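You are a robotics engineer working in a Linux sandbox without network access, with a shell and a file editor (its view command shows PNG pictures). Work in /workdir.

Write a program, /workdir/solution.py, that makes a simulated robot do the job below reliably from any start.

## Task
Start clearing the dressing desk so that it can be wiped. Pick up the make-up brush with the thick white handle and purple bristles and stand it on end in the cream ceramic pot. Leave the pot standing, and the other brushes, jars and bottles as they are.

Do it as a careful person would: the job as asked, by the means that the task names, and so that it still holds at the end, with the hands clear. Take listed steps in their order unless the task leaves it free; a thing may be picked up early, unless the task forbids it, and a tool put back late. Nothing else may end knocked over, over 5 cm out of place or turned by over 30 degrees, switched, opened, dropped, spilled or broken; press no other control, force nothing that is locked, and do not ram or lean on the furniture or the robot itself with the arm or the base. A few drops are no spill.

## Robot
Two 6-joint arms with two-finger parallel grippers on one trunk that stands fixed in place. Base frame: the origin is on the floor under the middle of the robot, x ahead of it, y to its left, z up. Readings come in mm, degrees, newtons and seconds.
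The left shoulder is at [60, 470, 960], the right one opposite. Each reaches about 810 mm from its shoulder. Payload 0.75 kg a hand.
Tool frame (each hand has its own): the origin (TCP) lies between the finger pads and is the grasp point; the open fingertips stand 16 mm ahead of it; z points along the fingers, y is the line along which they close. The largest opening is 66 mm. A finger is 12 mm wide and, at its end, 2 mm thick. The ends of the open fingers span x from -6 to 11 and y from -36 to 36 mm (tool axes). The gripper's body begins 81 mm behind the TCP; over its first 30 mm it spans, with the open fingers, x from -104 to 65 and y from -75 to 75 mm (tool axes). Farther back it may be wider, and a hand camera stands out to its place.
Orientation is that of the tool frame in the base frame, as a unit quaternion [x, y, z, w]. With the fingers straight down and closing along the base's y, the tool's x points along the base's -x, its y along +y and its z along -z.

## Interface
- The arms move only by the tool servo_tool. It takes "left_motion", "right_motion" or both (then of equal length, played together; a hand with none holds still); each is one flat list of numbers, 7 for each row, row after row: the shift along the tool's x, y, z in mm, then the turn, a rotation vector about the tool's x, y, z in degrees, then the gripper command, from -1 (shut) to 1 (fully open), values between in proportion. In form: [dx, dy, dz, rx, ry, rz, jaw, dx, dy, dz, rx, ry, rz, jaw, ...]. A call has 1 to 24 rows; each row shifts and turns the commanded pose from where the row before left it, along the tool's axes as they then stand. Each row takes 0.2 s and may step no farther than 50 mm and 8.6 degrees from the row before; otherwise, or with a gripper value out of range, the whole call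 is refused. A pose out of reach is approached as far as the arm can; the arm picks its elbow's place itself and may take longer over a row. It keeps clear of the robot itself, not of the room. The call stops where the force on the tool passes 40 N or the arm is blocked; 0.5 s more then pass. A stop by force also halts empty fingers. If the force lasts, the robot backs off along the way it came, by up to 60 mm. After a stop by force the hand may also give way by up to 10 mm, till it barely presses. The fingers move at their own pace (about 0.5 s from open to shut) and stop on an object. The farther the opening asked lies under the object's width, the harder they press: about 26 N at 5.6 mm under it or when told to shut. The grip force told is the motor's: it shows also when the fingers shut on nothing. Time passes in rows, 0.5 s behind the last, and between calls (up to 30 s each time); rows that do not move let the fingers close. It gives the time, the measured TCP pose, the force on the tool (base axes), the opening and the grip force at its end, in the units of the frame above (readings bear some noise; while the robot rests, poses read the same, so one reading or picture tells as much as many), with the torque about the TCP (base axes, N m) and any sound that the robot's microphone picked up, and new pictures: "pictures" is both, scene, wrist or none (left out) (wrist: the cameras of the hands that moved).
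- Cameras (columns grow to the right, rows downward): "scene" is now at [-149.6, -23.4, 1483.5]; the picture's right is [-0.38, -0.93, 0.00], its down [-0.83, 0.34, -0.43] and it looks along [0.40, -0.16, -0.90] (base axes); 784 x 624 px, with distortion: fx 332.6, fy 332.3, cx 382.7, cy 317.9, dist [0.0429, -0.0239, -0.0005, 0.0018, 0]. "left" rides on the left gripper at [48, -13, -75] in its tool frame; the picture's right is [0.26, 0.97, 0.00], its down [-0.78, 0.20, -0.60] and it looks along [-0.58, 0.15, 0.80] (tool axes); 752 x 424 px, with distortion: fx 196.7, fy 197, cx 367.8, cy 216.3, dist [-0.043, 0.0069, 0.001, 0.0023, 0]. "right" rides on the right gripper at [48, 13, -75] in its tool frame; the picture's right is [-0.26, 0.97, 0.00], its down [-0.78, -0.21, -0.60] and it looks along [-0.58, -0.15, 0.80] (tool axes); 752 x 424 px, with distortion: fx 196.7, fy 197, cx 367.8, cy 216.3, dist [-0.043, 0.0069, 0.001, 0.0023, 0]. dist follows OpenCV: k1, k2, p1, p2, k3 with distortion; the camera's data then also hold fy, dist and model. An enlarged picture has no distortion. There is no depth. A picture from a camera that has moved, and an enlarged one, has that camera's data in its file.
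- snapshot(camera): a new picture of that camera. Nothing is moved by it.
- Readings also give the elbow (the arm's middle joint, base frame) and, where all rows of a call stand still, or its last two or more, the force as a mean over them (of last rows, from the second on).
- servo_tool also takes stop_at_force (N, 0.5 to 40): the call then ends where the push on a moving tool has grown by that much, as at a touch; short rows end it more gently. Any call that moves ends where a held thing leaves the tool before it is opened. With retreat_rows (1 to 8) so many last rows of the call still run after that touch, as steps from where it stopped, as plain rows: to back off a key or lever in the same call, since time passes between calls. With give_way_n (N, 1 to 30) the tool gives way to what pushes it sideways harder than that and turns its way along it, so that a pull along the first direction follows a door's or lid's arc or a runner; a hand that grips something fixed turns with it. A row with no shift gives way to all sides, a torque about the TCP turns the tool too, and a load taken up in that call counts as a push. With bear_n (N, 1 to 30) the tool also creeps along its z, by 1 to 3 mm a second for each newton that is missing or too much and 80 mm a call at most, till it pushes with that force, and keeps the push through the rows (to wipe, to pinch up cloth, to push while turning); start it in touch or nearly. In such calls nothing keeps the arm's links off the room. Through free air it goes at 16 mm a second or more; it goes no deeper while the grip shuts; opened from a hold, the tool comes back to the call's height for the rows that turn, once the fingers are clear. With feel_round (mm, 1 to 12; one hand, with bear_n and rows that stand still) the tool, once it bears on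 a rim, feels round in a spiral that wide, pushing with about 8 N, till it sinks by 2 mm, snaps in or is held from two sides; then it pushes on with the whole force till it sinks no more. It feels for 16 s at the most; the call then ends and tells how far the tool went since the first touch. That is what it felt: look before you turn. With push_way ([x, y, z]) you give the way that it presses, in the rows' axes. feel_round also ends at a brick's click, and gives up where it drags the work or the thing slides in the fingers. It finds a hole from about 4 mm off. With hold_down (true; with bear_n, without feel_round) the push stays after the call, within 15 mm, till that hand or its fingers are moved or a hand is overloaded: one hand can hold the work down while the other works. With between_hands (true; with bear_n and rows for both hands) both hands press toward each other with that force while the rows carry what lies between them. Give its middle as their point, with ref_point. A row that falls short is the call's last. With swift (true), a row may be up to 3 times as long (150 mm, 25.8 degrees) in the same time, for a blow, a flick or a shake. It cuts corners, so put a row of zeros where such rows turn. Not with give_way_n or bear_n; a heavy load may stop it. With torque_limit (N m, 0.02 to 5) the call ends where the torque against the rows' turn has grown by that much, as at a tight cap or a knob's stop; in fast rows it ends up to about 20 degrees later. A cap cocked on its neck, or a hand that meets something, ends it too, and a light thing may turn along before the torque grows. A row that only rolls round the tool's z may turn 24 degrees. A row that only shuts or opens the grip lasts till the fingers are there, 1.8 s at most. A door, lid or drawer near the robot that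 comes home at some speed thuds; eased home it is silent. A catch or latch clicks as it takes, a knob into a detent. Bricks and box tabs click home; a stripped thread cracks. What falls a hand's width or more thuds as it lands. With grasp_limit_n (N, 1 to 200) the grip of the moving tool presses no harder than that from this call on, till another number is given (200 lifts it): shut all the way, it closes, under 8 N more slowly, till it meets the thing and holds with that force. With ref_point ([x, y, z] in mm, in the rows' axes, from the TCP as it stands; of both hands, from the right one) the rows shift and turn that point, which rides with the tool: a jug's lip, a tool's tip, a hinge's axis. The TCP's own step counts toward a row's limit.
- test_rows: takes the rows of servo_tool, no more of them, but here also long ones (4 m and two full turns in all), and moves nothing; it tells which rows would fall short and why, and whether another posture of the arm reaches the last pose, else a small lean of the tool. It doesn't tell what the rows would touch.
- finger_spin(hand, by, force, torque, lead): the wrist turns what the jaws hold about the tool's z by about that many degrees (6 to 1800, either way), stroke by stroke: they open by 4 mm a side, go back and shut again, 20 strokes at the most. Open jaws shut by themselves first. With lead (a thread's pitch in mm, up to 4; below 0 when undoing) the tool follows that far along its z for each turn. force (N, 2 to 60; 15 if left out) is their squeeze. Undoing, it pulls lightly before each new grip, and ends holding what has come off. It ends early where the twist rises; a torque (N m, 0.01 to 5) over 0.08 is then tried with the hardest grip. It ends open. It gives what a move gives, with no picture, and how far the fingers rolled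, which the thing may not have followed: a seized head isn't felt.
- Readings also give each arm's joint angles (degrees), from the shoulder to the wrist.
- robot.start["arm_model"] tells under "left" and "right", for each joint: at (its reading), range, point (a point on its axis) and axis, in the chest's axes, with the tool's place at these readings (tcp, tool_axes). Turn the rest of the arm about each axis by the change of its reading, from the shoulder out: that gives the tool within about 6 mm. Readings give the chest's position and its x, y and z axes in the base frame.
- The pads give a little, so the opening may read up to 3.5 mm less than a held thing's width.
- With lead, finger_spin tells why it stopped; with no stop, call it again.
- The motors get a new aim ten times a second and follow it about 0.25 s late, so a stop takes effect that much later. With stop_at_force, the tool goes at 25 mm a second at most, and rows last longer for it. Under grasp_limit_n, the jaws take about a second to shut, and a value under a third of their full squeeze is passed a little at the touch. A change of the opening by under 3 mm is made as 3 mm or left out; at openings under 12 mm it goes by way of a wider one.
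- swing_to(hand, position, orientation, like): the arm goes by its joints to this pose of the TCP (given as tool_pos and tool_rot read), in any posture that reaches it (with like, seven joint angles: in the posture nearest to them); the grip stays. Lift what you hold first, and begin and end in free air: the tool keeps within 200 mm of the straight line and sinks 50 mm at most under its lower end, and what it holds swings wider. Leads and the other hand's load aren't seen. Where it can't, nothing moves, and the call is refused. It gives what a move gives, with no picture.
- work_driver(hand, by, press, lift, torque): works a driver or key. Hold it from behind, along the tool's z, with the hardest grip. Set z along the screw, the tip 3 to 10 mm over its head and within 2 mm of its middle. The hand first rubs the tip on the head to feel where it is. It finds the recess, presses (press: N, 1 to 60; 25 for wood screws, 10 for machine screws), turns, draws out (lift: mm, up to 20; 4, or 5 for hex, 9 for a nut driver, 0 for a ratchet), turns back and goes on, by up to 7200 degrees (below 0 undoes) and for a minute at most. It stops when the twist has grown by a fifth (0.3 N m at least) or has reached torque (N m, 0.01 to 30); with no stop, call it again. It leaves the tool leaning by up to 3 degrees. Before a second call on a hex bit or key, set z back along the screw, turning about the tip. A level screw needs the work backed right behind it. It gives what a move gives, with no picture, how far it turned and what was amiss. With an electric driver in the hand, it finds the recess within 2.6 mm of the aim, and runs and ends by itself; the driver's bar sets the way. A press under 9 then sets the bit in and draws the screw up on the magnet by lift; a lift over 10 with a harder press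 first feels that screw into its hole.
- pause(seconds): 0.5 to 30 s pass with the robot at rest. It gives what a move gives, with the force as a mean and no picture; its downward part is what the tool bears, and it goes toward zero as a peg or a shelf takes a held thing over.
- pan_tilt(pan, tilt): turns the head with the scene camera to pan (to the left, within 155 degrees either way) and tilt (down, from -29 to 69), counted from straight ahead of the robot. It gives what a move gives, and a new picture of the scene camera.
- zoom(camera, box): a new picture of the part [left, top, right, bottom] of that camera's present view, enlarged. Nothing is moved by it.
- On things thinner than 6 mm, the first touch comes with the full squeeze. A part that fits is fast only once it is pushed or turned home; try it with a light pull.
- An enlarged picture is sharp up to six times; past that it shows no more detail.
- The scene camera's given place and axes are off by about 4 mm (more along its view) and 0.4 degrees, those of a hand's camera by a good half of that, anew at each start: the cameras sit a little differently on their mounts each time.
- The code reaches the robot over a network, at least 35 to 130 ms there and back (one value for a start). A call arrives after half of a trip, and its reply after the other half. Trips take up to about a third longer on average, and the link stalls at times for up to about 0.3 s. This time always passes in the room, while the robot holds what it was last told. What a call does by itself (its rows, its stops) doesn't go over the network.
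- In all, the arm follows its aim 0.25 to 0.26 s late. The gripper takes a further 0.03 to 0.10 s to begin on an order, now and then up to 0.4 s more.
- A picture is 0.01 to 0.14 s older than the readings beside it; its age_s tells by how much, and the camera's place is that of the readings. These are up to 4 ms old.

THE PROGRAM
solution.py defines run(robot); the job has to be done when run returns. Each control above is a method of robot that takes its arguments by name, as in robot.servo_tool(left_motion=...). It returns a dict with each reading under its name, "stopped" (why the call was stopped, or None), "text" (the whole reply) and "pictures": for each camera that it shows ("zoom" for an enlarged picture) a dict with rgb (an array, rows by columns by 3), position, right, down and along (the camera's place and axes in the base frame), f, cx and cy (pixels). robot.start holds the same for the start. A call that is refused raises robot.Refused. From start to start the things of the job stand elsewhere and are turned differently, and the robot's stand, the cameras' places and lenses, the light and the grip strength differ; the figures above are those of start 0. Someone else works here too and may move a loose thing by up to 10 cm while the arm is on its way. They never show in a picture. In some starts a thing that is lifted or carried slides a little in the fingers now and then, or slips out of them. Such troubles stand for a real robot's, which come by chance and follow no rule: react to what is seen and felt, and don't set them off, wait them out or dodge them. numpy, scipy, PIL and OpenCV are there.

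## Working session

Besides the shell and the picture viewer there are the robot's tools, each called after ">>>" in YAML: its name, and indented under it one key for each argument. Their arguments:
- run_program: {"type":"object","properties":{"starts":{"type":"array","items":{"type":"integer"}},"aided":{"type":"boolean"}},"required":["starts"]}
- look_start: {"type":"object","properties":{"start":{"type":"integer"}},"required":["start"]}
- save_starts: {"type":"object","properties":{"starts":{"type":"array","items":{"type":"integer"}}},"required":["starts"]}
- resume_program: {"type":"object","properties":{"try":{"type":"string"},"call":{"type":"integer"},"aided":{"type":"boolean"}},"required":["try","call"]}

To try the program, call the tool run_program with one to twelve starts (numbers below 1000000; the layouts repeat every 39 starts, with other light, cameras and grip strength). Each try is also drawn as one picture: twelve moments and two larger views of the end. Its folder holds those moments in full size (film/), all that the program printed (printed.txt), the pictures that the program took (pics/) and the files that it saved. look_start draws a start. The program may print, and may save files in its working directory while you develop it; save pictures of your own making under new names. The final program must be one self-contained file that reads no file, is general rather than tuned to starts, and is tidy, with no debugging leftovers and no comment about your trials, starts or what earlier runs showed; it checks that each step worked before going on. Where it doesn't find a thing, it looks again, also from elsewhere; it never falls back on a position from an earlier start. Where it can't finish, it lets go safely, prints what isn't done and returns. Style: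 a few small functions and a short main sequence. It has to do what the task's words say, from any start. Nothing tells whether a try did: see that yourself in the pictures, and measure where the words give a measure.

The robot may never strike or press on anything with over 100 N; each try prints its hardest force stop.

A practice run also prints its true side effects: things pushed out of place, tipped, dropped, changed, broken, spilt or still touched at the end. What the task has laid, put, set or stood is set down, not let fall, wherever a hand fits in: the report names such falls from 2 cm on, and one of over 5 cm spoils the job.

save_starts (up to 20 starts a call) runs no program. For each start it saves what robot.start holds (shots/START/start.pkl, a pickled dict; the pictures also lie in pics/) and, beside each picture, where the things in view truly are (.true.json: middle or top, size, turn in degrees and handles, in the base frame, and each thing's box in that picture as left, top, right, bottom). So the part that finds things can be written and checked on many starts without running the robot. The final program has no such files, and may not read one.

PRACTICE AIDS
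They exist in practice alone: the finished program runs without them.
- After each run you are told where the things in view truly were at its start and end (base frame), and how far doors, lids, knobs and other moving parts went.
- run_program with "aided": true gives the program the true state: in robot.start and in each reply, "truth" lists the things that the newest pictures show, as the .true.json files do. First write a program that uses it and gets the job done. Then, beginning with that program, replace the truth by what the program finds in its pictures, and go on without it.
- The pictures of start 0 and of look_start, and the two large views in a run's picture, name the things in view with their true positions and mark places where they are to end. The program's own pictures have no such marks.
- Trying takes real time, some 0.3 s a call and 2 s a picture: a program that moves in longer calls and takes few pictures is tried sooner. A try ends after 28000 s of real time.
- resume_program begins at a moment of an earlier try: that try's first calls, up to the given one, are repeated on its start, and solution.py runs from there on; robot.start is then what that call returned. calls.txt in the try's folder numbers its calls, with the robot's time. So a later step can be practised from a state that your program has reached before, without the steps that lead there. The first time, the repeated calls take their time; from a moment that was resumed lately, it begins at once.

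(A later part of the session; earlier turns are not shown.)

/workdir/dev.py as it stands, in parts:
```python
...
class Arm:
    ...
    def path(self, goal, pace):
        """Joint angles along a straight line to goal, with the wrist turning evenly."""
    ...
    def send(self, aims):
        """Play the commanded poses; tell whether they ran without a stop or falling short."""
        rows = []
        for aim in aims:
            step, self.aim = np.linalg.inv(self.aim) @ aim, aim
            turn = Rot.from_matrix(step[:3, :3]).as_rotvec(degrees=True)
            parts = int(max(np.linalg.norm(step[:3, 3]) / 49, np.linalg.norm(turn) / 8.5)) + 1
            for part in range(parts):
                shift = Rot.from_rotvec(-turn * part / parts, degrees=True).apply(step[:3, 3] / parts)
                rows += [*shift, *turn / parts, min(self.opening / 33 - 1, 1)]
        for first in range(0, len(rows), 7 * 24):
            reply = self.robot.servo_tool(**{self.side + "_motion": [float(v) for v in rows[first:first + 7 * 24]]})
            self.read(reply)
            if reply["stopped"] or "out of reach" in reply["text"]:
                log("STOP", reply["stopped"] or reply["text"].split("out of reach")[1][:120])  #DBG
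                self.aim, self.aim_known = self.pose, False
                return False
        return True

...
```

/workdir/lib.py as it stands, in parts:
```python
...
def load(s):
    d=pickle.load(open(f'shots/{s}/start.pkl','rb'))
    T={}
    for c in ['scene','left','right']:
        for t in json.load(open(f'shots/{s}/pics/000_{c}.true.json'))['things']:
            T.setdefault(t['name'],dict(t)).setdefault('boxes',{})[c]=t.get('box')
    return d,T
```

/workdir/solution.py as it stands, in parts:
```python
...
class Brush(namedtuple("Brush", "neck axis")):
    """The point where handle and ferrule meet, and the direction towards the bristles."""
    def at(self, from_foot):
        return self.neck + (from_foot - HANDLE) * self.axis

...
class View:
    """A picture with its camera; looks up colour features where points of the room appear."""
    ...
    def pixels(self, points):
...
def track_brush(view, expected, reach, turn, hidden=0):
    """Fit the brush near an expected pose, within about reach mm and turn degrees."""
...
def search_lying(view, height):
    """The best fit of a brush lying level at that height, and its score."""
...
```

>>> run_program:
  starts: [585000,599470,613940,628410,642882,657352,671822,686292,700763,715233,729703,744174]
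  aided: false

```text
start 585000: the program ran to its end; ended at 73 s after 57 calls; force stops 0; side effects: none; picture: runs/025_start585000/film.png
truly, at the start (base frame, mm): blush brush middle [481.0, 21.0, 757.0], turned 160.0 degrees; brush pot middle [416.0, -127.0, 798.0], turned 135.0 degrees; lotion pump middle [533.0, -39.0, 907.0], slid to -0.0 (shut 0.0, open 9.0); face powder jar lid middle [476.0, 84.0, 791.0], turned -100.0 degrees; toner cap middle [518.0, -117.0, 903.0], turned -90.0 degrees; eyeliner pen middle [341.0, 149.0, 754.0], turned -34.0 degrees; lip brush middle [395.0, 33.0, 753.0], turned 153.0 degrees; face powder jar middle [476.0, 84.0, 769.0], turned -100.0 degrees; eyeliner pen cap middle [307.0, 169.0, 754.0], turned -30.0 degrees; cleansing balm jar lid middle [498.0, 156.0, 790.0], turned -90.0 degrees; powder brush middle [418.0, 200.0, 757.0], turned 120.0 degrees; lotion pump bottle middle [531.0, -38.0, 822.0], turned -90.0 degrees; tissue pack middle [556.0, -362.0, 1144.0], turned -89.0 degrees; cleansing balm jar middle [498.0, 156.0, 767.0], turned -90.0 degrees; face cream jar lid middle [496.0, 230.0, 793.0], turned -70.0 degrees; toner bottle middle [518.0, -117.0, 827.0], turned -90.0 degrees
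truly, at the end (base frame, mm): blush brush middle [430.0, -127.0, 825.0], turned 120.0 degrees; brush pot middle [416.0, -127.0, 798.0], turned 135.0 degrees; lip liner middle [371.0, 290.0, 754.0], turned -173.0 degrees; eyeliner pen cap middle [307.0, 169.0, 754.0], turned -30.0 degrees; lip balm middle [399.0, 335.0, 757.0], turned -174.0 degrees; tissue pack middle [556.0, -362.0, 1144.0], turned -89.0 degrees; lip liner cap middle [404.0, 295.0, 754.0], turned -172.0 degrees; eyeliner brush middle [404.0, 383.0, 753.0], turned -37.0 degrees; lip balm cap middle [423.0, 339.0, 757.0], turned -169.0 degrees; eyeliner pen middle [341.0, 149.0, 754.0], turned -34.0 degrees; foundation cap middle [492.0, 283.0, 804.0], turned -84.0 degrees; eyebrow brush middle [449.0, 319.0, 756.0], turned -85.0 degrees; toner cap middle [518.0, -117.0, 903.0], turned -90.0 degrees; face cream jar lid middle [496.0, 230.0, 793.0], turned -70.0 degrees; powder brush middle [418.0, 200.0, 757.0], turned 120.0 degrees; eyeshadow brush middle [442.0, 385.0, 755.0], turned 157.0 degrees
truly, parts that move: lotion pump slides from 0 (shut) to 9 (open) mm: -0 at the start, -0 to -0 on the way, -0 at the end
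The brush stands in the pot.

start 599470: the program ran to its end; ended at 71 s after 59 calls; force stops 0; side effects: none; picture: runs/025_start599470/film.png
truly, at the start (base frame, mm): blush brush middle [431.0, -79.0, 757.0], turned 160.0 degrees; brush pot middle [326.0, -193.0, 798.0], turned -15.0 degrees; toner cap middle [468.0, -217.0, 903.0], turned -90.0 degrees; lotion pump middle [483.0, -139.0, 907.0], slid to -0.0 (shut 0.0, open 9.0); face powder jar lid middle [426.0, -16.0, 791.0], turned -100.0 degrees; eyeliner pen middle [291.0, 49.0, 754.0], turned -34.0 degrees; tissue pack middle [506.0, -462.0, 1144.0], turned -89.0 degrees; eyeliner pen cap middle [257.0, 69.0, 754.0], turned -30.0 degrees; cleansing balm jar lid middle [448.0, 56.0, 790.0], turned -90.0 degrees; powder brush middle [368.0, 100.0, 757.0], turned 120.0 degrees; lip brush middle [345.0, -67.0, 753.0], turned 153.0 degrees; face powder jar middle [426.0, -16.0, 769.0], turned -100.0 degrees; toner bottle middle [468.0, -217.0, 827.0], turned -90.0 degrees; face cream jar lid middle [446.0, 130.0, 793.0], turned -70.0 degrees; cleansing balm jar middle [448.0, 56.0, 767.0], turned -90.0 degrees; foundation cap middle [442.0, 183.0, 804.0], turned -84.0 degrees
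truly, at the end (base frame, mm): blush brush middle [340.0, -196.0, 824.0], turned 127.0 degrees; brush pot middle [326.0, -193.0, 798.0], turned -15.0 degrees; toner cap middle [468.0, -217.0, 903.0], turned -90.0 degrees; eyeliner brush middle [354.0, 283.0, 753.0], turned -37.0 degrees; lip balm middle [349.0, 235.0, 757.0], turned -174.0 degrees; lotion pump middle [483.0, -139.0, 907.0], slid to -0.0 (shut 0.0, open 9.0); lip liner middle [321.0, 190.0, 754.0], turned -173.0 degrees; lip balm cap middle [373.0, 239.0, 757.0], turned -169.0 degrees; eyebrow pencil cap middle [355.0, 377.0, 755.0], turned 54.0 degrees; tissue pack middle [506.0, -462.0, 1144.0], turned -89.0 degrees; lip liner cap middle [354.0, 195.0, 754.0], turned -172.0 degrees; toner bottle middle [468.0, -217.0, 827.0], turned -90.0 degrees; foundation cap middle [442.0, 183.0, 804.0], turned -84.0 degrees; eyebrow pencil middle [382.0, 362.0, 755.0], turned 58.0 degrees; eyeshadow brush middle [392.0, 285.0, 755.0], turned 157.0 degrees; eyebrow brush middle [399.0, 219.0, 756.0], turned -85.0 degrees
truly, parts that move: lotion pump slides from 0 (shut) to 9 (open) mm: -0 at the start, -0 to -0 on the way, -0 at the end
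The brush stands in the pot.

start 613940: the program ran to its end; ended at 68 s after 55 calls; force stops 0; side effects: none; picture: runs/025_start613940/film.png
truly, at the start (base frame, mm): blush brush middle [431.0, 21.0, 757.0], turned 160.0 degrees; brush pot middle [258.0, -97.0, 798.0], turned 112.0 degrees; lotion pump middle [483.0, -39.0, 907.0], slid to -0.0 (shut 0.0, open 9.0); face powder jar lid middle [426.0, 84.0, 791.0], turned -100.0 degrees; toner cap middle [468.0, -117.0, 903.0], turned -90.0 degrees; cleansing balm jar lid middle [448.0, 156.0, 790.0], turned -90.0 degrees; tissue pack middle [506.0, -362.0, 1144.0], turned -89.0 degrees; face powder jar middle [426.0, 84.0, 769.0], turned -100.0 degrees; eyeliner pen middle [291.0, 149.0, 754.0], turned -34.0 degrees; powder brush middle [368.0, 200.0, 757.0], turned 120.0 degrees; face cream jar lid middle [446.0, 230.0, 793.0], turned -70.0 degrees; cleansing balm jar middle [448.0, 156.0, 767.0], turned -90.0 degrees; lip brush middle [345.0, 33.0, 753.0], turned 153.0 degrees; eyeliner pen cap middle [257.0, 169.0, 754.0], turned -30.0 degrees; foundation cap middle [442.0, 283.0, 804.0], turned -84.0 degrees; lotion pump bottle middle [481.0, -38.0, 822.0], turned -90.0 degrees
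truly, at the end (base frame, mm): blush brush middle [272.0, -100.0, 825.0], turned 124.0 degrees; brush pot middle [258.0, -97.0, 798.0], turned 112.0 degrees; tissue pack middle [506.0, -362.0, 1144.0], turned -89.0 degrees; lip liner middle [321.0, 290.0, 754.0], turned -173.0 degrees; lip balm middle [349.0, 335.0, 757.0], turned -174.0 degrees; lip liner cap middle [354.0, 295.0, 754.0], turned -172.0 degrees; foundation cap middle [442.0, 283.0, 804.0], turned -84.0 degrees; eyeliner pen cap middle [257.0, 169.0, 754.0], turned -30.0 degrees; lip balm cap middle [373.0, 339.0, 757.0], turned -169.0 degrees; toner cap middle [468.0, -117.0, 903.0], turned -90.0 degrees; eyeliner brush middle [354.0, 383.0, 753.0], turned -37.0 degrees; eyebrow brush middle [399.0, 319.0, 756.0], turned -85.0 degrees; face cream jar lid middle [446.0, 230.0, 793.0], turned -70.0 degrees; eyeliner pen middle [291.0, 149.0, 754.0], turned -34.0 degrees; foundation bottle middle [442.0, 283.0, 777.0], turned -84.0 degrees; powder brush middle [368.0, 200.0, 757.0], turned 120.0 degrees
truly, parts that move: lotion pump slides from 0 (shut) to 9 (open) mm: -0 at the start, -0 to -0 on the way, -0 at the end
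The brush stands in the pot.

start 628410: the program ran to its end; ended at 70 s after 57 calls; force stops 0; side effects: none; picture: runs/025_start628410/film.png
truly, at the start (base frame, mm): blush brush middle [481.0, -29.0, 757.0], turned 160.0 degrees; brush pot middle [272.0, -132.0, 798.0], turned 63.0 degrees; eyeliner pen cap middle [307.0, 119.0, 754.0], turned -30.0 degrees; eyeliner pen middle [341.0, 99.0, 754.0], turned -34.0 degrees; toner cap middle [518.0, -167.0, 903.0], turned -90.0 degrees; face powder jar lid middle [476.0, 34.0, 791.0], turned -100.0 degrees; lotion pump middle [533.0, -89.0, 907.0], slid to -0.0 (shut 0.0, open 9.0); tissue pack middle [556.0, -412.0, 1144.0], turned -89.0 degrees; lip brush middle [395.0, -17.0, 753.0], turned 153.0 degrees; powder brush middle [418.0, 150.0, 757.0], turned 120.0 degrees; cleansing balm jar lid middle [498.0, 106.0, 790.0], turned -90.0 degrees; face powder jar middle [476.0, 34.0, 769.0], turned -100.0 degrees; face cream jar lid middle [496.0, 180.0, 793.0], turned -70.0 degrees; lip liner middle [371.0, 240.0, 754.0], turned -173.0 degrees; cleansing balm jar middle [498.0, 106.0, 767.0], turned -90.0 degrees; foundation cap middle [492.0, 233.0, 804.0], turned -84.0 degrees
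truly, at the end (base frame, mm): blush brush middle [286.0, -132.0, 825.0], turned 107.0 degrees; brush pot middle [272.0, -132.0, 798.0], turned 63.0 degrees; lip liner middle [371.0, 240.0, 754.0], turned -173.0 degrees; lip balm middle [399.0, 285.0, 757.0], turned -174.0 degrees; eyeliner brush middle [404.0, 333.0, 753.0], turned -37.0 degrees; toner cap middle [518.0, -167.0, 903.0], turned -90.0 degrees; lip liner cap middle [404.0, 245.0, 754.0], turned -172.0 degrees; lip balm cap middle [423.0, 289.0, 757.0], turned -169.0 degrees; eyeliner pen cap middle [307.0, 119.0, 754.0], turned -30.0 degrees; tissue pack middle [556.0, -412.0, 1144.0], turned -89.0 degrees; foundation cap middle [492.0, 233.0, 804.0], turned -84.0 degrees; eyebrow brush middle [449.0, 269.0, 756.0], turned -85.0 degrees; eyebrow pencil cap middle [405.0, 427.0, 755.0], turned 54.0 degrees; eyeshadow brush middle [442.0, 335.0, 755.0], turned 157.0 degrees; eyebrow pencil middle [432.0, 412.0, 755.0], turned 58.0 degrees; eyeliner pen middle [341.0, 99.0, 754.0], turned -34.0 degrees
truly, parts that move: lotion pump slides from 0 (shut) to 9 (open) mm: -0 at the start, -0 to -0 on the way, -0 at the end
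The brush stands in the pot.

start 642882: the program ran to its end; ended at 74 s after 60 calls; force stops 0; side effects: none; picture: runs/025_start642882/film.png
truly, at the start (base frame, mm): blush brush middle [481.0, 21.0, 757.0], turned 160.0 degrees; brush pot middle [307.0, -112.0, 798.0], turned 0.0 degrees; lotion pump middle [533.0, -39.0, 907.0], slid to -0.0 (shut 0.0, open 9.0); face powder jar lid middle [476.0, 84.0, 791.0], turned -100.0 degrees; toner cap middle [518.0, -117.0, 903.0], turned -90.0 degrees; eyeliner pen middle [341.0, 149.0, 754.0], turned -34.0 degrees; lip brush middle [395.0, 33.0, 753.0], turned 153.0 degrees; face powder jar middle [476.0, 84.0, 769.0], turned -100.0 degrees; cleansing balm jar lid middle [498.0, 156.0, 790.0], turned -90.0 degrees; eyeliner pen cap middle [307.0, 169.0, 754.0], turned -30.0 degrees; powder brush middle [418.0, 200.0, 757.0], turned 120.0 degrees; lotion pump bottle middle [531.0, -38.0, 822.0], turned -90.0 degrees; tissue pack middle [556.0, -362.0, 1144.0], turned -89.0 degrees; cleansing balm jar middle [498.0, 156.0, 767.0], turned -90.0 degrees; face cream jar lid middle [496.0, 230.0, 793.0], turned -70.0 degrees; toner bottle middle [518.0, -117.0, 827.0], turned -90.0 degrees
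truly, at the end (base frame, mm): blush brush middle [316.0, -124.0, 825.0], turned -164.0 degrees; brush pot middle [307.0, -112.0, 798.0], turned 0.0 degrees; lip liner middle [371.0, 290.0, 754.0], turned -173.0 degrees; eyeliner pen cap middle [307.0, 169.0, 754.0], turned -30.0 degrees; lip balm middle [399.0, 335.0, 757.0], turned -174.0 degrees; lip liner cap middle [404.0, 295.0, 754.0], turned -172.0 degrees; tissue pack middle [556.0, -362.0, 1144.0], turned -89.0 degrees; eyeliner brush middle [404.0, 383.0, 753.0], turned -37.0 degrees; lip balm cap middle [423.0, 339.0, 757.0], turned -169.0 degrees; eyeliner pen middle [341.0, 149.0, 754.0], turned -34.0 degrees; foundation cap middle [492.0, 283.0, 804.0], turned -84.0 degrees; eyebrow brush middle [449.0, 319.0, 756.0], turned -85.0 degrees; toner cap middle [518.0, -117.0, 903.0], turned -90.0 degrees; face cream jar lid middle [496.0, 230.0, 793.0], turned -70.0 degrees; powder brush middle [418.0, 200.0, 757.0], turned 120.0 degrees; eyeshadow brush middle [442.0, 385.0, 755.0], turned 157.0 degrees
truly, parts that move: lotion pump slides from 0 (shut) to 9 (open) mm: -0 at the start, -0 to -0 on the way, -0 at the end
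The brush stands in the pot.

start 657352: the program ran to its end; ended at 70 s after 56 calls; force stops 0; side effects: none; picture: runs/025_start657352/film.png
truly, at the start (base frame, mm): blush brush middle [481.0, -28.0, 757.0], turned 160.0 degrees; brush pot middle [296.0, -126.0, 798.0], turned 64.0 degrees; eyeliner pen middle [341.0, 99.0, 754.0], turned -34.0 degrees; face powder jar lid middle [476.0, 34.0, 791.0], turned -100.0 degrees; eyeliner pen cap middle [307.0, 119.0, 754.0], turned -30.0 degrees; cleansing balm jar lid middle [498.0, 107.0, 790.0], turned -90.0 degrees; powder brush middle [418.0, 150.0, 757.0], turned 120.0 degrees; toner cap middle [518.0, -167.0, 903.0], turned -90.0 degrees; face cream jar lid middle [496.0, 180.0, 793.0], turned -70.0 degrees; lotion pump middle [533.0, -88.0, 907.0], slid to -0.0 (shut 0.0, open 9.0); face powder jar middle [476.0, 34.0, 769.0], turned -100.0 degrees; foundation cap middle [492.0, 233.0, 804.0], turned -84.0 degrees; cleansing balm jar middle [498.0, 107.0, 767.0], turned -90.0 degrees; lip brush middle [395.0, -17.0, 753.0], turned 153.0 degrees; lip liner middle [371.0, 240.0, 754.0], turned -173.0 degrees; face cream jar middle [496.0, 180.0, 770.0], turned -70.0 degrees
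truly, at the end (base frame, mm): blush brush middle [310.0, -125.0, 825.0], turned 121.0 degrees; brush pot middle [296.0, -126.0, 798.0], turned 64.0 degrees; lip liner middle [371.0, 240.0, 754.0], turned -173.0 degrees; lip balm middle [399.0, 285.0, 757.0], turned -174.0 degrees; eyeliner brush middle [404.0, 333.0, 753.0], turned -37.0 degrees; toner cap middle [518.0, -167.0, 903.0], turned -90.0 degrees; lip liner cap middle [404.0, 245.0, 754.0], turned -172.0 degrees; lip balm cap middle [423.0, 290.0, 757.0], turned -169.0 degrees; tissue pack middle [556.0, -412.0, 1144.0], turned -89.0 degrees; eyeliner pen cap middle [307.0, 119.0, 754.0], turned -30.0 degrees; foundation cap middle [492.0, 233.0, 804.0], turned -84.0 degrees; eyebrow brush middle [449.0, 269.0, 756.0], turned -85.0 degrees; eyebrow pencil cap middle [405.0, 427.0, 755.0], turned 54.0 degrees; eyeshadow brush middle [442.0, 335.0, 755.0], turned 157.0 degrees; eyebrow pencil middle [432.0, 412.0, 755.0], turned 58.0 degrees; eyeliner pen middle [341.0, 99.0, 754.0], turned -34.0 degrees
truly, parts that move: lotion pump slides from 0 (shut) to 9 (open) mm: -0 at the start, -0 to -0 on the way, -0 at the end
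The brush stands in the pot.

start 671822: the program ran to its end; ended at 75 s after 59 calls; force stops 0; side effects: none; picture: runs/025_start671822/film.png
truly, at the start (base frame, mm): blush brush middle [481.0, -29.0, 757.0], turned 160.0 degrees; brush pot middle [285.0, -144.0, 798.0], turned 27.0 degrees; eyeliner pen cap middle [307.0, 119.0, 754.0], turned -30.0 degrees; eyeliner pen middle [341.0, 99.0, 754.0], turned -34.0 degrees; lotion pump middle [533.0, -89.0, 907.0], slid to -0.0 (shut 0.0, open 9.0); face powder jar lid middle [476.0, 34.0, 791.0], turned -100.0 degrees; tissue pack middle [556.0, -412.0, 1144.0], turned -89.0 degrees; toner cap middle [518.0, -167.0, 903.0], turned -90.0 degrees; lip brush middle [395.0, -17.0, 753.0], turned 153.0 degrees; powder brush middle [418.0, 150.0, 757.0], turned 120.0 degrees; cleansing balm jar lid middle [498.0, 106.0, 790.0], turned -90.0 degrees; face powder jar middle [476.0, 34.0, 769.0], turned -100.0 degrees; face cream jar lid middle [496.0, 180.0, 793.0], turned -70.0 degrees; lip liner middle [371.0, 240.0, 754.0], turned -173.0 degrees; cleansing balm jar middle [498.0, 106.0, 767.0], turned -90.0 degrees; foundation cap middle [492.0, 233.0, 804.0], turned -84.0 degrees
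truly, at the end (base frame, mm): blush brush middle [299.0, -143.0, 825.0], turned -178.0 degrees; brush pot middle [285.0, -144.0, 798.0], turned 27.0 degrees; lip liner middle [371.0, 240.0, 754.0], turned -173.0 degrees; lip balm middle [399.0, 285.0, 757.0], turned -174.0 degrees; toner cap middle [518.0, -167.0, 903.0], turned -90.0 degrees; eyeliner brush middle [404.0, 333.0, 753.0], turned -37.0 degrees; lip liner cap middle [404.0, 245.0, 754.0], turned -172.0 degrees; tissue pack middle [556.0, -412.0, 1144.0], turned -89.0 degrees; lip balm cap middle [423.0, 289.0, 757.0], turned -169.0 degrees; eyeliner pen cap middle [307.0, 119.0, 754.0], turned -30.0 degrees; foundation cap middle [492.0, 233.0, 804.0], turned -84.0 degrees; eyebrow brush middle [449.0, 269.0, 756.0], turned -85.0 degrees; eyebrow pencil cap middle [405.0, 427.0, 755.0], turned 54.0 degrees; eyeshadow brush middle [442.0, 335.0, 755.0], turned 157.0 degrees; eyebrow pencil middle [432.0, 412.0, 755.0], turned 58.0 degrees; eyeliner pen middle [341.0, 99.0, 754.0], turned -34.0 degrees
truly, parts that move: lotion pump slides from 0 (shut) to 9 (open) mm: -0 at the start, -0 to -0 on the way, -0 at the end
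The brush stands in the pot.

start 686292: the program ran to its end; ended at 76 s after 59 calls; force stops 0; side effects: none; picture: runs/025_start686292/film.png
truly, at the start (base frame, mm): blush brush middle [481.0, -79.0, 757.0], turned 160.0 degrees; brush pot middle [305.0, -188.0, 798.0], turned -39.0 degrees; tissue pack middle [556.0, -462.0, 1144.0], turned -89.0 degrees; toner cap middle [518.0, -217.0, 903.0], turned -90.0 degrees; eyeliner pen cap middle [307.0, 69.0, 754.0], turned -30.0 degrees; eyeliner pen middle [341.0, 49.0, 754.0], turned -34.0 degrees; lotion pump middle [533.0, -139.0, 907.0], slid to -0.0 (shut 0.0, open 9.0); face powder jar lid middle [476.0, -16.0, 791.0], turned -100.0 degrees; powder brush middle [418.0, 100.0, 757.0], turned 120.0 degrees; cleansing balm jar lid middle [498.0, 56.0, 790.0], turned -90.0 degrees; lip brush middle [395.0, -67.0, 753.0], turned 153.0 degrees; face cream jar lid middle [496.0, 130.0, 793.0], turned -70.0 degrees; lip liner middle [371.0, 190.0, 754.0], turned -173.0 degrees; face powder jar middle [476.0, -16.0, 769.0], turned -100.0 degrees; foundation cap middle [492.0, 183.0, 804.0], turned -84.0 degrees; cleansing balm jar middle [498.0, 56.0, 767.0], turned -90.0 degrees
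truly, at the end (base frame, mm): blush brush middle [320.0, -184.0, 825.0], turned -155.0 degrees; brush pot middle [305.0, -188.0, 798.0], turned -39.0 degrees; toner cap middle [518.0, -217.0, 903.0], turned -90.0 degrees; lip liner middle [371.0, 190.0, 754.0], turned -173.0 degrees; lip balm middle [399.0, 235.0, 757.0], turned -174.0 degrees; eyeliner brush middle [404.0, 283.0, 753.0], turned -37.0 degrees; lotion pump middle [533.0, -139.0, 907.0], slid to -0.0 (shut 0.0, open 9.0); lip liner cap middle [404.0, 195.0, 754.0], turned -172.0 degrees; tissue pack middle [556.0, -462.0, 1144.0], turned -89.0 degrees; lip balm cap middle [423.0, 239.0, 757.0], turned -169.0 degrees; eyebrow pencil cap middle [405.0, 377.0, 755.0], turned 54.0 degrees; toner bottle middle [518.0, -217.0, 827.0], turned -90.0 degrees; eyebrow brush middle [449.0, 219.0, 756.0], turned -85.0 degrees; eyeshadow brush middle [442.0, 285.0, 755.0], turned 157.0 degrees; eyebrow pencil middle [432.0, 362.0, 755.0], turned 58.0 degrees; foundation cap middle [492.0, 183.0, 804.0], turned -84.0 degrees
truly, parts that move: lotion pump slides from 0 (shut) to 9 (open) mm: -0 at the start, -0 to -0 on the way, -0 at the end
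The brush stands in the pot.

start 700763: the program ran to its end; ended at 87 s after 66 calls; force stops 0; side effects: none; picture: runs/025_start700763/film.png
truly, at the start (base frame, mm): blush brush middle [481.0, -29.0, 757.0], turned 160.0 degrees; brush pot middle [376.0, -175.0, 798.0], turned -65.0 degrees; lotion pump middle [533.0, -89.0, 907.0], slid to -0.0 (shut 0.0, open 9.0); face powder jar lid middle [476.0, 34.0, 791.0], turned -100.0 degrees; eyeliner pen middle [341.0, 99.0, 754.0], turned -34.0 degrees; toner cap middle [518.0, -167.0, 903.0], turned -90.0 degrees; lip brush middle [395.0, -17.0, 753.0], turned 153.0 degrees; face powder jar middle [476.0, 34.0, 769.0], turned -100.0 degrees; cleansing balm jar lid middle [498.0, 106.0, 790.0], turned -90.0 degrees; eyeliner pen cap middle [307.0, 119.0, 754.0], turned -30.0 degrees; powder brush middle [418.0, 150.0, 757.0], turned 120.0 degrees; lotion pump bottle middle [531.0, -88.0, 822.0], turned -90.0 degrees; cleansing balm jar middle [498.0, 106.0, 767.0], turned -90.0 degrees; face cream jar lid middle [496.0, 180.0, 793.0], turned -70.0 degrees; toner bottle middle [518.0, -167.0, 827.0], turned -90.0 degrees; foundation cap middle [492.0, 233.0, 804.0], turned -84.0 degrees
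truly, at the end (base frame, mm): blush brush middle [388.0, -182.0, 825.0], turned 78.0 degrees; brush pot middle [376.0, -175.0, 798.0], turned -65.0 degrees; lip liner middle [371.0, 240.0, 754.0], turned -173.0 degrees; lip balm middle [399.0, 285.0, 757.0], turned -174.0 degrees; toner cap middle [518.0, -167.0, 903.0], turned -90.0 degrees; eyeliner brush middle [404.0, 333.0, 753.0], turned -37.0 degrees; lip liner cap middle [404.0, 245.0, 754.0], turned -172.0 degrees; eyeliner pen cap middle [307.0, 119.0, 754.0], turned -30.0 degrees; lip balm cap middle [423.0, 289.0, 757.0], turned -169.0 degrees; tissue pack middle [556.0, -412.0, 1144.0], turned -89.0 degrees; foundation cap middle [492.0, 233.0, 804.0], turned -84.0 degrees; eyebrow brush middle [449.0, 269.0, 756.0], turned -85.0 degrees; eyebrow pencil cap middle [405.0, 427.0, 755.0], turned 54.0 degrees; eyeshadow brush middle [442.0, 335.0, 755.0], turned 157.0 degrees; eyeliner pen middle [341.0, 99.0, 754.0], turned -34.0 degrees; eyebrow pencil middle [432.0, 412.0, 755.0], turned 58.0 degrees
truly, parts that move: lotion pump slides from 0 (shut) to 9 (open) mm: -0 at the start, -0 to -0 on the way, -0 at the end
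Setback: the brush is not where it was
The brush stands in the pot.

start 715233: the program ran to its end; ended at 74 s after 57 calls; force stops 0; side effects: none; picture: runs/025_start715233/film.png
truly, at the start (base frame, mm): blush brush middle [481.0, -78.0, 757.0], turned 160.0 degrees; brush pot middle [328.0, -243.0, 798.0], turned 95.0 degrees; eyeliner pen cap middle [307.0, 69.0, 754.0], turned -30.0 degrees; eyeliner pen middle [341.0, 49.0, 754.0], turned -34.0 degrees; face powder jar lid middle [476.0, -16.0, 791.0], turned -100.0 degrees; lotion pump middle [533.0, -138.0, 907.0], slid to -0.0 (shut 0.0, open 9.0); powder brush middle [418.0, 100.0, 757.0], turned 120.0 degrees; lip brush middle [395.0, -67.0, 753.0], turned 153.0 degrees; cleansing balm jar lid middle [498.0, 57.0, 790.0], turned -90.0 degrees; toner cap middle [518.0, -217.0, 903.0], turned -90.0 degrees; face powder jar middle [476.0, -16.0, 769.0], turned -100.0 degrees; face cream jar lid middle [496.0, 130.0, 793.0], turned -70.0 degrees; lip liner middle [371.0, 190.0, 754.0], turned -173.0 degrees; cleansing balm jar middle [498.0, 57.0, 767.0], turned -90.0 degrees; foundation cap middle [492.0, 183.0, 804.0], turned -84.0 degrees; lip liner cap middle [404.0, 195.0, 754.0], turned -172.0 degrees
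truly, at the end (base frame, mm): blush brush middle [342.0, -235.0, 825.0], turned 65.0 degrees; brush pot middle [328.0, -243.0, 798.0], turned 95.0 degrees; toner cap middle [518.0, -217.0, 903.0], turned -90.0 degrees; lip balm middle [399.0, 235.0, 757.0], turned -174.0 degrees; eyeliner brush middle [404.0, 283.0, 753.0], turned -37.0 degrees; lip liner middle [371.0, 190.0, 754.0], turned -173.0 degrees; eyebrow pencil cap middle [405.0, 377.0, 755.0], turned 54.0 degrees; lip balm cap middle [423.0, 240.0, 757.0], turned -169.0 degrees; lip liner cap middle [404.0, 195.0, 754.0], turned -172.0 degrees; lotion pump middle [533.0, -138.0, 907.0], slid to -0.0 (shut 0.0, open 9.0); tissue pack middle [556.0, -462.0, 1144.0], turned -89.0 degrees; eyebrow pencil middle [432.0, 362.0, 755.0], turned 58.0 degrees; eyebrow brush middle [449.0, 219.0, 756.0], turned -85.0 degrees; eyeshadow brush middle [442.0, 285.0, 755.0], turned 157.0 degrees; foundation cap middle [492.0, 183.0, 804.0], turned -84.0 degrees; toner bottle middle [518.0, -217.0, 827.0], turned -90.0 degrees
truly, parts that move: lotion pump slides from 0 (shut) to 9 (open) mm: -0 at the start, -0 to -0 on the way, -0 at the end
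The brush stands in the pot.

start 729703: the program ran to its end; ended at 76 s after 59 calls; force stops 0; side effects: none; picture: runs/025_start729703/film.png
truly, at the start (base frame, mm): blush brush middle [531.0, -79.0, 757.0], turned 160.0 degrees; brush pot middle [385.0, -209.0, 798.0], turned -48.0 degrees; tissue pack middle [606.0, -462.0, 1144.0], turned -89.0 degrees; toner cap middle [568.0, -217.0, 903.0], turned -90.0 degrees; eyeliner pen cap middle [357.0, 69.0, 754.0], turned -30.0 degrees; eyeliner pen middle [391.0, 49.0, 754.0], turned -34.0 degrees; lotion pump middle [583.0, -139.0, 907.0], slid to -0.0 (shut 0.0, open 9.0); toner bottle middle [568.0, -217.0, 827.0], turned -90.0 degrees; powder brush middle [468.0, 99.0, 757.0], turned 120.0 degrees; lip liner middle [421.0, 190.0, 754.0], turned -173.0 degrees; face powder jar lid middle [526.0, -16.0, 791.0], turned -100.0 degrees; lip brush middle [445.0, -67.0, 753.0], turned 153.0 degrees; cleansing balm jar lid middle [548.0, 56.0, 790.0], turned -90.0 degrees; face cream jar lid middle [546.0, 130.0, 793.0], turned -70.0 degrees; lip liner cap middle [454.0, 195.0, 754.0], turned -172.0 degrees; face powder jar middle [526.0, -16.0, 769.0], turned -100.0 degrees
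truly, at the end (base frame, mm): blush brush middle [399.0, -207.0, 825.0], turned 102.0 degrees; brush pot middle [385.0, -209.0, 798.0], turned -48.0 degrees; lip liner middle [421.0, 190.0, 754.0], turned -173.0 degrees; lip balm middle [449.0, 235.0, 757.0], turned -174.0 degrees; eyeliner brush middle [454.0, 283.0, 753.0], turned -37.0 degrees; toner cap middle [568.0, -217.0, 903.0], turned -90.0 degrees; eyebrow pencil cap middle [455.0, 377.0, 755.0], turned 54.0 degrees; lip liner cap middle [454.0, 195.0, 754.0], turned -172.0 degrees; lip balm cap middle [473.0, 239.0, 757.0], turned -169.0 degrees; pencil drawer middle [350.0, 391.0, 691.0], slid to 68.0 (shut 0.0, open 190.0); eyeliner pen cap middle [357.0, 69.0, 754.0], turned -30.0 degrees; eyebrow pencil middle [482.0, 362.0, 755.0], turned 58.0 degrees; eyebrow brush middle [499.0, 219.0, 756.0], turned -85.0 degrees; eyeshadow brush middle [492.0, 285.0, 755.0], turned 157.0 degrees; lotion pump middle [583.0, -139.0, 907.0], slid to -0.0 (shut 0.0, open 9.0); tissue pack middle [606.0, -462.0, 1144.0], turned -89.0 degrees
truly, parts that move: lotion pump slides from 0 (shut) to 9 (open) mm: -0 at the start, -0 to -0 on the way, -0 at the end; pencil drawer slides from 0 (shut) to 190 (open) mm: 68 at the start, 68 to 68 on the way, 68 at the end
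The brush stands in the pot.

start 744174: the program ran to its end; ended at 71 s after 59 calls; force stops 0; side effects: none; picture: runs/025_start744174/film.png
truly, at the start (base frame, mm): blush brush middle [531.0, -29.0, 757.0], turned 160.0 degrees; brush pot middle [361.0, -183.0, 798.0], turned -20.0 degrees; eyeliner pen cap middle [357.0, 119.0, 754.0], turned -30.0 degrees; eyeliner pen middle [391.0, 99.0, 754.0], turned -34.0 degrees; lip brush middle [445.0, -17.0, 753.0], turned 153.0 degrees; face powder jar lid middle [526.0, 34.0, 791.0], turned -100.0 degrees; lotion pump middle [583.0, -89.0, 907.0], slid to -0.0 (shut 0.0, open 9.0); powder brush middle [468.0, 149.0, 757.0], turned 120.0 degrees; cleansing balm jar lid middle [548.0, 106.0, 790.0], turned -90.0 degrees; toner cap middle [568.0, -167.0, 903.0], turned -90.0 degrees; face powder jar middle [526.0, 34.0, 769.0], turned -100.0 degrees; tissue pack middle [606.0, -412.0, 1144.0], turned -89.0 degrees; lip liner middle [421.0, 240.0, 754.0], turned -173.0 degrees; face cream jar lid middle [546.0, 180.0, 793.0], turned -70.0 degrees; cleansing balm jar middle [548.0, 106.0, 767.0], turned -90.0 degrees; lip liner cap middle [454.0, 245.0, 754.0], turned -172.0 degrees
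truly, at the end (base frame, mm): blush brush middle [376.0, -187.0, 825.0], turned -112.0 degrees; brush pot middle [361.0, -183.0, 798.0], turned -20.0 degrees; lip liner middle [421.0, 240.0, 754.0], turned -173.0 degrees; lip balm middle [449.0, 285.0, 757.0], turned -174.0 degrees; eyeliner brush middle [454.0, 333.0, 753.0], turned -37.0 degrees; eyeliner pen cap middle [357.0, 119.0, 754.0], turned -30.0 degrees; lip liner cap middle [454.0, 245.0, 754.0], turned -172.0 degrees; lip balm cap middle [473.0, 289.0, 757.0], turned -169.0 degrees; toner cap middle [568.0, -167.0, 903.0], turned -90.0 degrees; eyebrow pencil cap middle [455.0, 427.0, 755.0], turned 54.0 degrees; eyebrow brush middle [499.0, 269.0, 756.0], turned -85.0 degrees; eyeshadow brush middle [492.0, 335.0, 755.0], turned 157.0 degrees; foundation cap middle [542.0, 233.0, 804.0], turned -84.0 degrees; eyeliner pen middle [391.0, 99.0, 754.0], turned -34.0 degrees; eyebrow pencil middle [482.0, 412.0, 755.0], turned 58.0 degrees; pencil drawer middle [350.0, 441.0, 691.0], slid to 68.0 (shut 0.0, open 190.0)
truly, parts that move: lotion pump slides from 0 (shut) to 9 (open) mm: -0 at the start, -0 to -0 on the way, -0 at the end; pencil drawer slides from 0 (shut) to 190 (open) mm: 68 at the start, 68 to 68 on the way, 68 at the end
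The brush stands in the pot.
```

```bash
cd /workdir && d=runs/025_start700763; cat $d/calls.txt | tr '\n' ';' | sed 's/servo_tool/m/g'; echo; ls $d/pics/*.png | xargs -n1 basename | tr '\n' ' '; python3 - <<'E'
import glob,os
from PIL import Image,ImageDraw
ps=[p for p in sorted(glob.glob('/workdir/runs/025_start700763/pics/*.png')) if ('left' in p or 'right' in p) and int(os.path.basename(p)[:3])>9][:12]
m=Image.new('RGB',(500*3,282*4))
for i,p in enumerate(ps):
    im=Image.open(p).convert('RGB').resize((500,282)); ImageDraw.Draw(im).text((4,268),os.path.basename(p),fill='yellow'); m.paste(im,(500*(i%3),282*(i//3)))
m.save('/workdir/pics/chk700763.png')
E
```

```text
1 1.8 s m;2 3.2 s m;3 3.3 s snapshot;4 5.2 s m;5 7.5 s m;6 7.6 s snapshot;7 8.9 s pan_tilt;8 9.1 s zoom;9 16.2 s m;10 17.8 s m;11 19.4 s m;12 19.5 s snapshot;13 21.8 s m;14 24.6 s m;15 25.7 s pan_tilt;16 25.9 s zoom;17 29.7 s m;18 31.3 s m;19 31.4 s snapshot;20 33.3 s m;21 34.1 s m;22 34.9 s m;23 35.0 s snapshot;24 36.1 s m;25 36.9 s m;26 37.7 s m;27 37.8 s snapshot;28 39.1 s m;29 39.9 s m;30 41.3 s m;31 42.5 s m;32 44.6 s m;33 47.0 s m;34 49.0 s m;35 49.1 s snapshot;36 52.0 s m;37 52.0 s snapshot;38 53.6 s m;39 53.7 s snapshot;40 54.8 s m;41 54.8 s snapshot;42 55.9 s m;43 56.0 s snapshot;44 56.9 s m;45 58.3 s m;46 59.1 s m;47 60.5 s m;48 62.2 s m;49 63.5 s m;50 65.9 s m;51 67.3 s m;52 70.3 s m;53 70.4 s snapshot;54 71.8 s m;55 71.8 s snapshot;56 73.8 s m;57 75.6 s m;58 75.7 s snapshot;59 77.8 s m;60 78.6 s m;61 80.4 s m;62 82.0 s m;63 83.6 s m;64 85.3 s m;65 86.4 s pan_tilt;66 86.6 s zoom;
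000_left.png 000_right.png 000_scene.png 003_right.png 007_left.png 008_scene.png 009_zoom.png 014_left.png 018_scene.png 019_zoom.png 023_left.png 027_left.png 032_left.png 042_left.png 044_right.png 046_right.png 049_right.png 051_right.png 063_right.png 066_right.png 069_right.png 078_scene.png 079_zoom.png 
```

View /workdir/pics/chk700763.png

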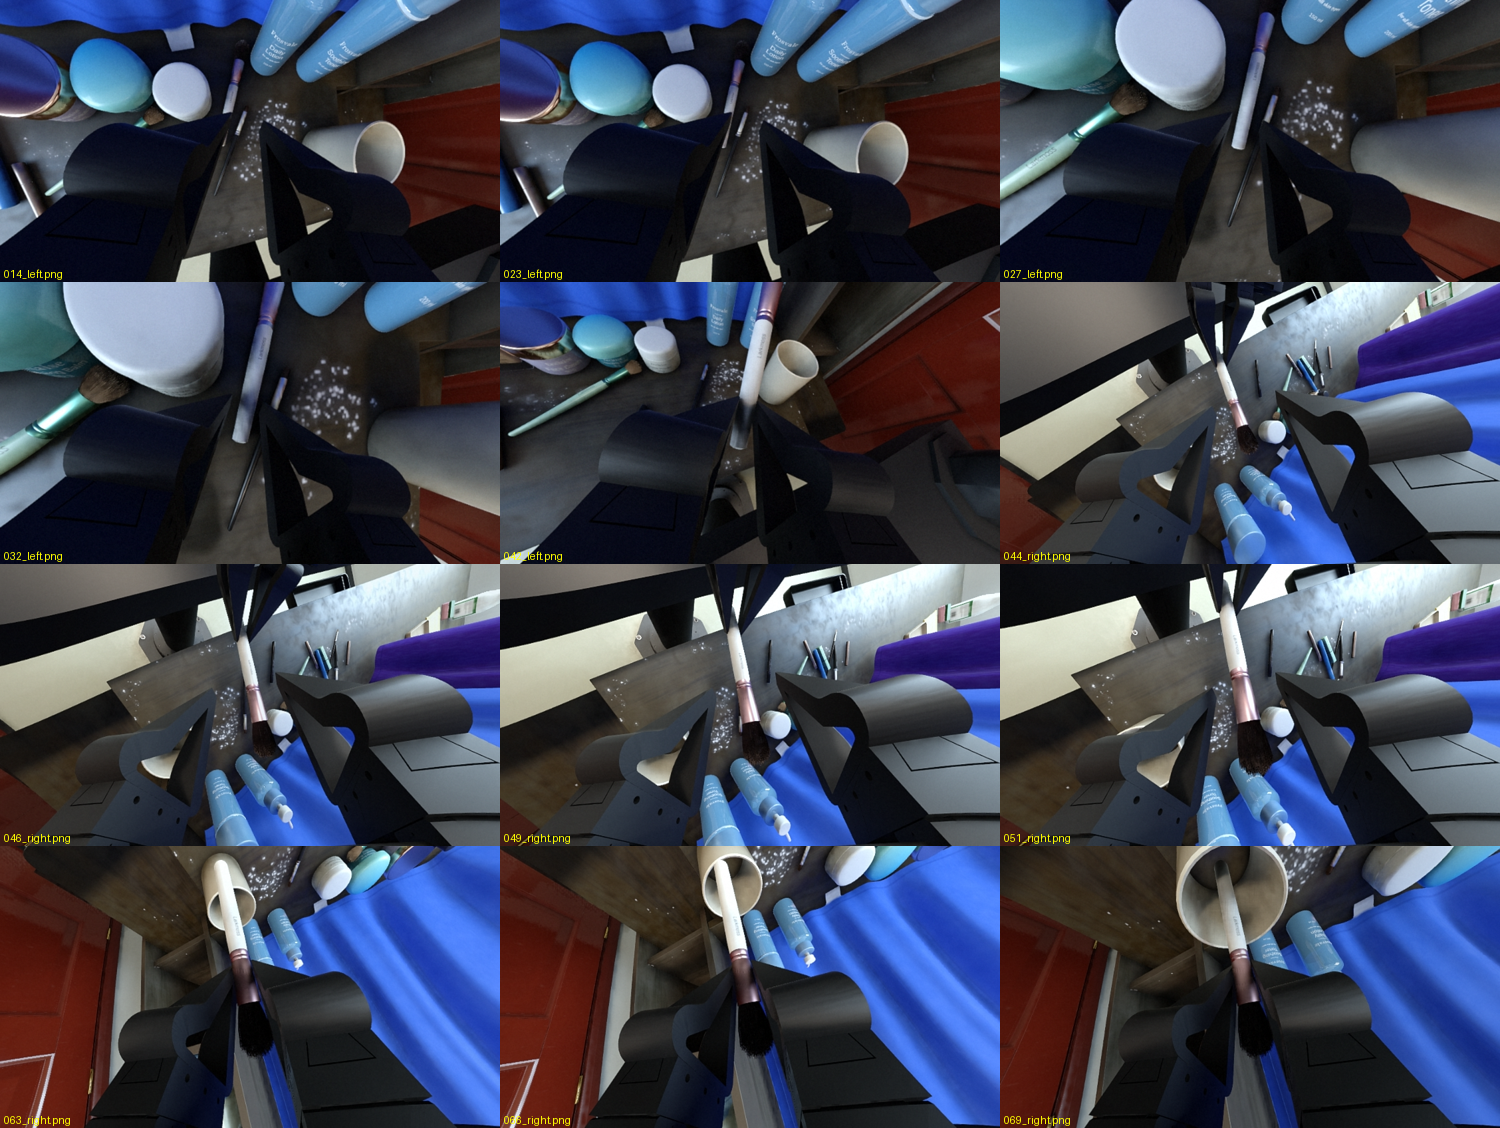

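```bash
cd /workdir && cat > t17.py <<'E'
import json,glob,sys,numpy as np,cv2,importlib.util,os
from PIL import Image, ImageDraw
from multiprocessing import Pool
spec=importlib.util.spec_from_file_location('s','solution.py'); s=importlib.util.module_from_spec(spec); spec.loader.exec_module(s)
np.set_printoptions(suppress=True,precision=0)
def V(p):
    c=json.load(open(p[:-4]+'.json')); c['rgb']=np.array(Image.open(p).convert('RGB')); return s.View(c)
def one(d):
    ps=sorted(glob.glob(d+'/pics/*.png'))
    z=[p for p in ps if 'zoom' in p][0]
    b,val=s.search_lying(V(z),s.DESK)
    ls=[p for p in ps if p>z and 'left' in p]
    out=f'{d[9:]:12s} zoom {val:.2f}'
    v=V(ls[0]); fits=[s.track_brush(v,b,22,8) for _ in range(3)]
    out+=' first '+' '.join(f'{f[1]:.2f}' for f in fits)+f' d {fits[0][0].neck-b.neck}'
    # the same look with the brush elsewhere: best false fit
    false=[]
    for sh in ([60,0,0],[-70,0,0],[0,60,0],[0,-60,0],[-50,50,0],[-50,-50,0],[0,110,0],[-40,140,0]):
        f,val=s.track_brush(v,s.Brush(b.neck+sh,b.axis),22,8)
        u0=np.array(v.pixels(fits[0][0].neck)); u1=np.array(v.pixels(f.neck))
        false.append(f'{val:.2f}'+('*' if np.linalg.norm(u0-u1)<8 else ''))
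    out+=' false '+' '.join(false)
    u,w=v.pixels(fits[0][0].at(60)); im=Image.open(ls[0]).convert('RGB').crop((int(u)-60,int(w)-80,int(u)+60,int(w)+70)).resize((210,262)); ImageDraw.Draw(im).text((3,3),f'{d[14:]} {fits[0][1]:.2f}',fill='yellow')
    return out,im
if __name__=='__main__':
    ds=sorted(sum((glob.glob(f'runs/{k}_*') for k in sys.argv[1:]),[]))
    with Pool(4) as p: R=p.map(one,ds)
    m=Image.new('RGB',(210*7,262*((len(R)+6)//7)))
    for i,(o,im) in enumerate(R): print(o); m.paste(im,(210*(i%7),262*(i//7)))
    m.save('pics/first.png')
E
OMP_NUM_THREADS=1 python3 t17.py 023 024 025
```

```text
start20011   zoom 0.85 first 0.76 0.76 0.76 d [10. 10. -3.] false 0.41 0.40 0.76* 0.34 0.41 0.37 0.55 0.35
start108113  zoom 0.86 first 0.83 0.83 0.83 d [2. 4. 1.] false 0.83* 0.48 0.57 0.83* 0.53 0.49 0.40 0.41
start219127  zoom 0.90 first 0.79 0.79 0.79 d [15.  5. -9.] false 0.79* 0.41 0.79* 0.40 0.45 0.39 0.50 0.53
start31002   zoom 0.86 first 0.88 0.88 0.88 d [-5.  3.  2.] false 0.45 0.55 0.88* 0.31 0.55 0.88* 0.52 0.15
start330149  zoom 0.89 first 0.85 0.85 0.85 d [ 1. -9.  3.] false 0.46 0.47 0.56 0.85* 0.38 0.85* 0.47 0.46
start42017   zoom 0.89 first 0.90 0.90 0.90 d [ 0. -4.  4.] false 0.56 0.50 0.54 0.90* 0.39 0.90* 0.46 0.36
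start441161  zoom 0.88 first 0.85 0.85 0.85 d [  0. -11.   9.] false 0.51 0.53 0.53 0.85* 0.41 0.40 0.51 0.19
start53029   zoom 0.90 first 0.88 0.88 0.88 d [-2. -3. 11.] false 0.88* 0.50 0.58 0.54 0.50 0.51 0.48 0.01
start552178  zoom 0.83 first 0.82 0.82 0.82 d [-10. -10.   7.] false 0.39 0.55 0.52 0.82* 0.55 0.63 0.53 0.59
start64048   zoom 0.88 first 0.87 0.87 0.87 d [-5. -5.  2.] false 0.40 0.53 0.56 0.87* 0.53 0.87* 0.46 0.54
start75063   zoom 0.91 first 0.91 0.91 0.91 d [ -0. -14.   9.] false 0.91* 0.50 0.55 0.91* 0.40 0.91* 0.46 0.58
start86071   zoom 0.86 first 0.85 0.85 0.85 d [-12.  -2.   3.] false 0.44 0.85* 0.85* 0.85* 0.50 0.85* 0.28 0.58
start97094   zoom 0.88 first 0.86 0.86 0.86 d [ -3. -12.   7.] false 0.86* 0.83* 0.60 0.86* 0.65 0.86* 0.52 0.64
start585000  zoom 0.89 first 0.86 0.86 0.86 d [-5. -7.  4.] false 0.42 0.51 0.54 0.86* 0.49 0.86* 0.51 0.50
start599470  zoom 0.90 first 0.85 0.85 0.85 d [ 3.  4. -1.] false 0.85* 0.85* 0.85* 0.41 0.51 0.46 0.51 0.10
start613940  zoom 0.92 first 0.83 0.84 0.84 d [ 9. -5.  7.] false 0.84* 0.51 0.55 0.84* 0.50 0.38 0.50 0.20
start628410  zoom 0.88 first 0.79 0.79 0.79 d [ 5. -1.  8.] false 0.62 0.50 0.58 0.79* 0.50 0.50 0.58 0.29
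start642882  zoom 0.87 first 0.90 0.90 0.90 d [-10.  -7.   5.] false 0.41 0.55 0.53 0.90* 0.52 0.90* 0.48 0.43
start657352  zoom 0.89 first 0.84 0.84 0.84 d [-11. -15.   7.] false 0.38 0.51 0.56 0.84* 0.36 0.84* 0.36 0.58
start671822  zoom 0.89 first 0.87 0.87 0.87 d [ 3.  2. -2.] false 0.64 0.49 0.87* 0.87* 0.50 0.33 0.34 0.49
start686292  zoom 0.88 first 0.83 0.83 0.83 d [-8. 18. -7.] false 0.45 0.47 0.83* 0.38 0.82* 0.39 0.53 0.35
start700763  zoom 0.87 first 0.63 0.60 0.59 d [-0. 14. 10.] false 0.47 0.42 0.62* 0.31 0.38 0.37 0.51 0.54
start715233  zoom 0.89 first 0.86 0.86 0.86 d [-1.  5.  4.] false 0.86* 0.49 0.86* 0.86* 0.49 0.38 0.49 0.12
start729703  zoom 0.89 first 0.83 0.83 0.83 d [  1. -12.  -0.] false 0.82* 0.45 0.53 0.83* 0.45 0.28 0.47 0.61
start744174  zoom 0.85 first 0.88 0.88 0.88 d [ -9. -13.   3.] false 0.88* 0.51 0.59 0.88* 0.77* 0.88* 0.36 0.63
```

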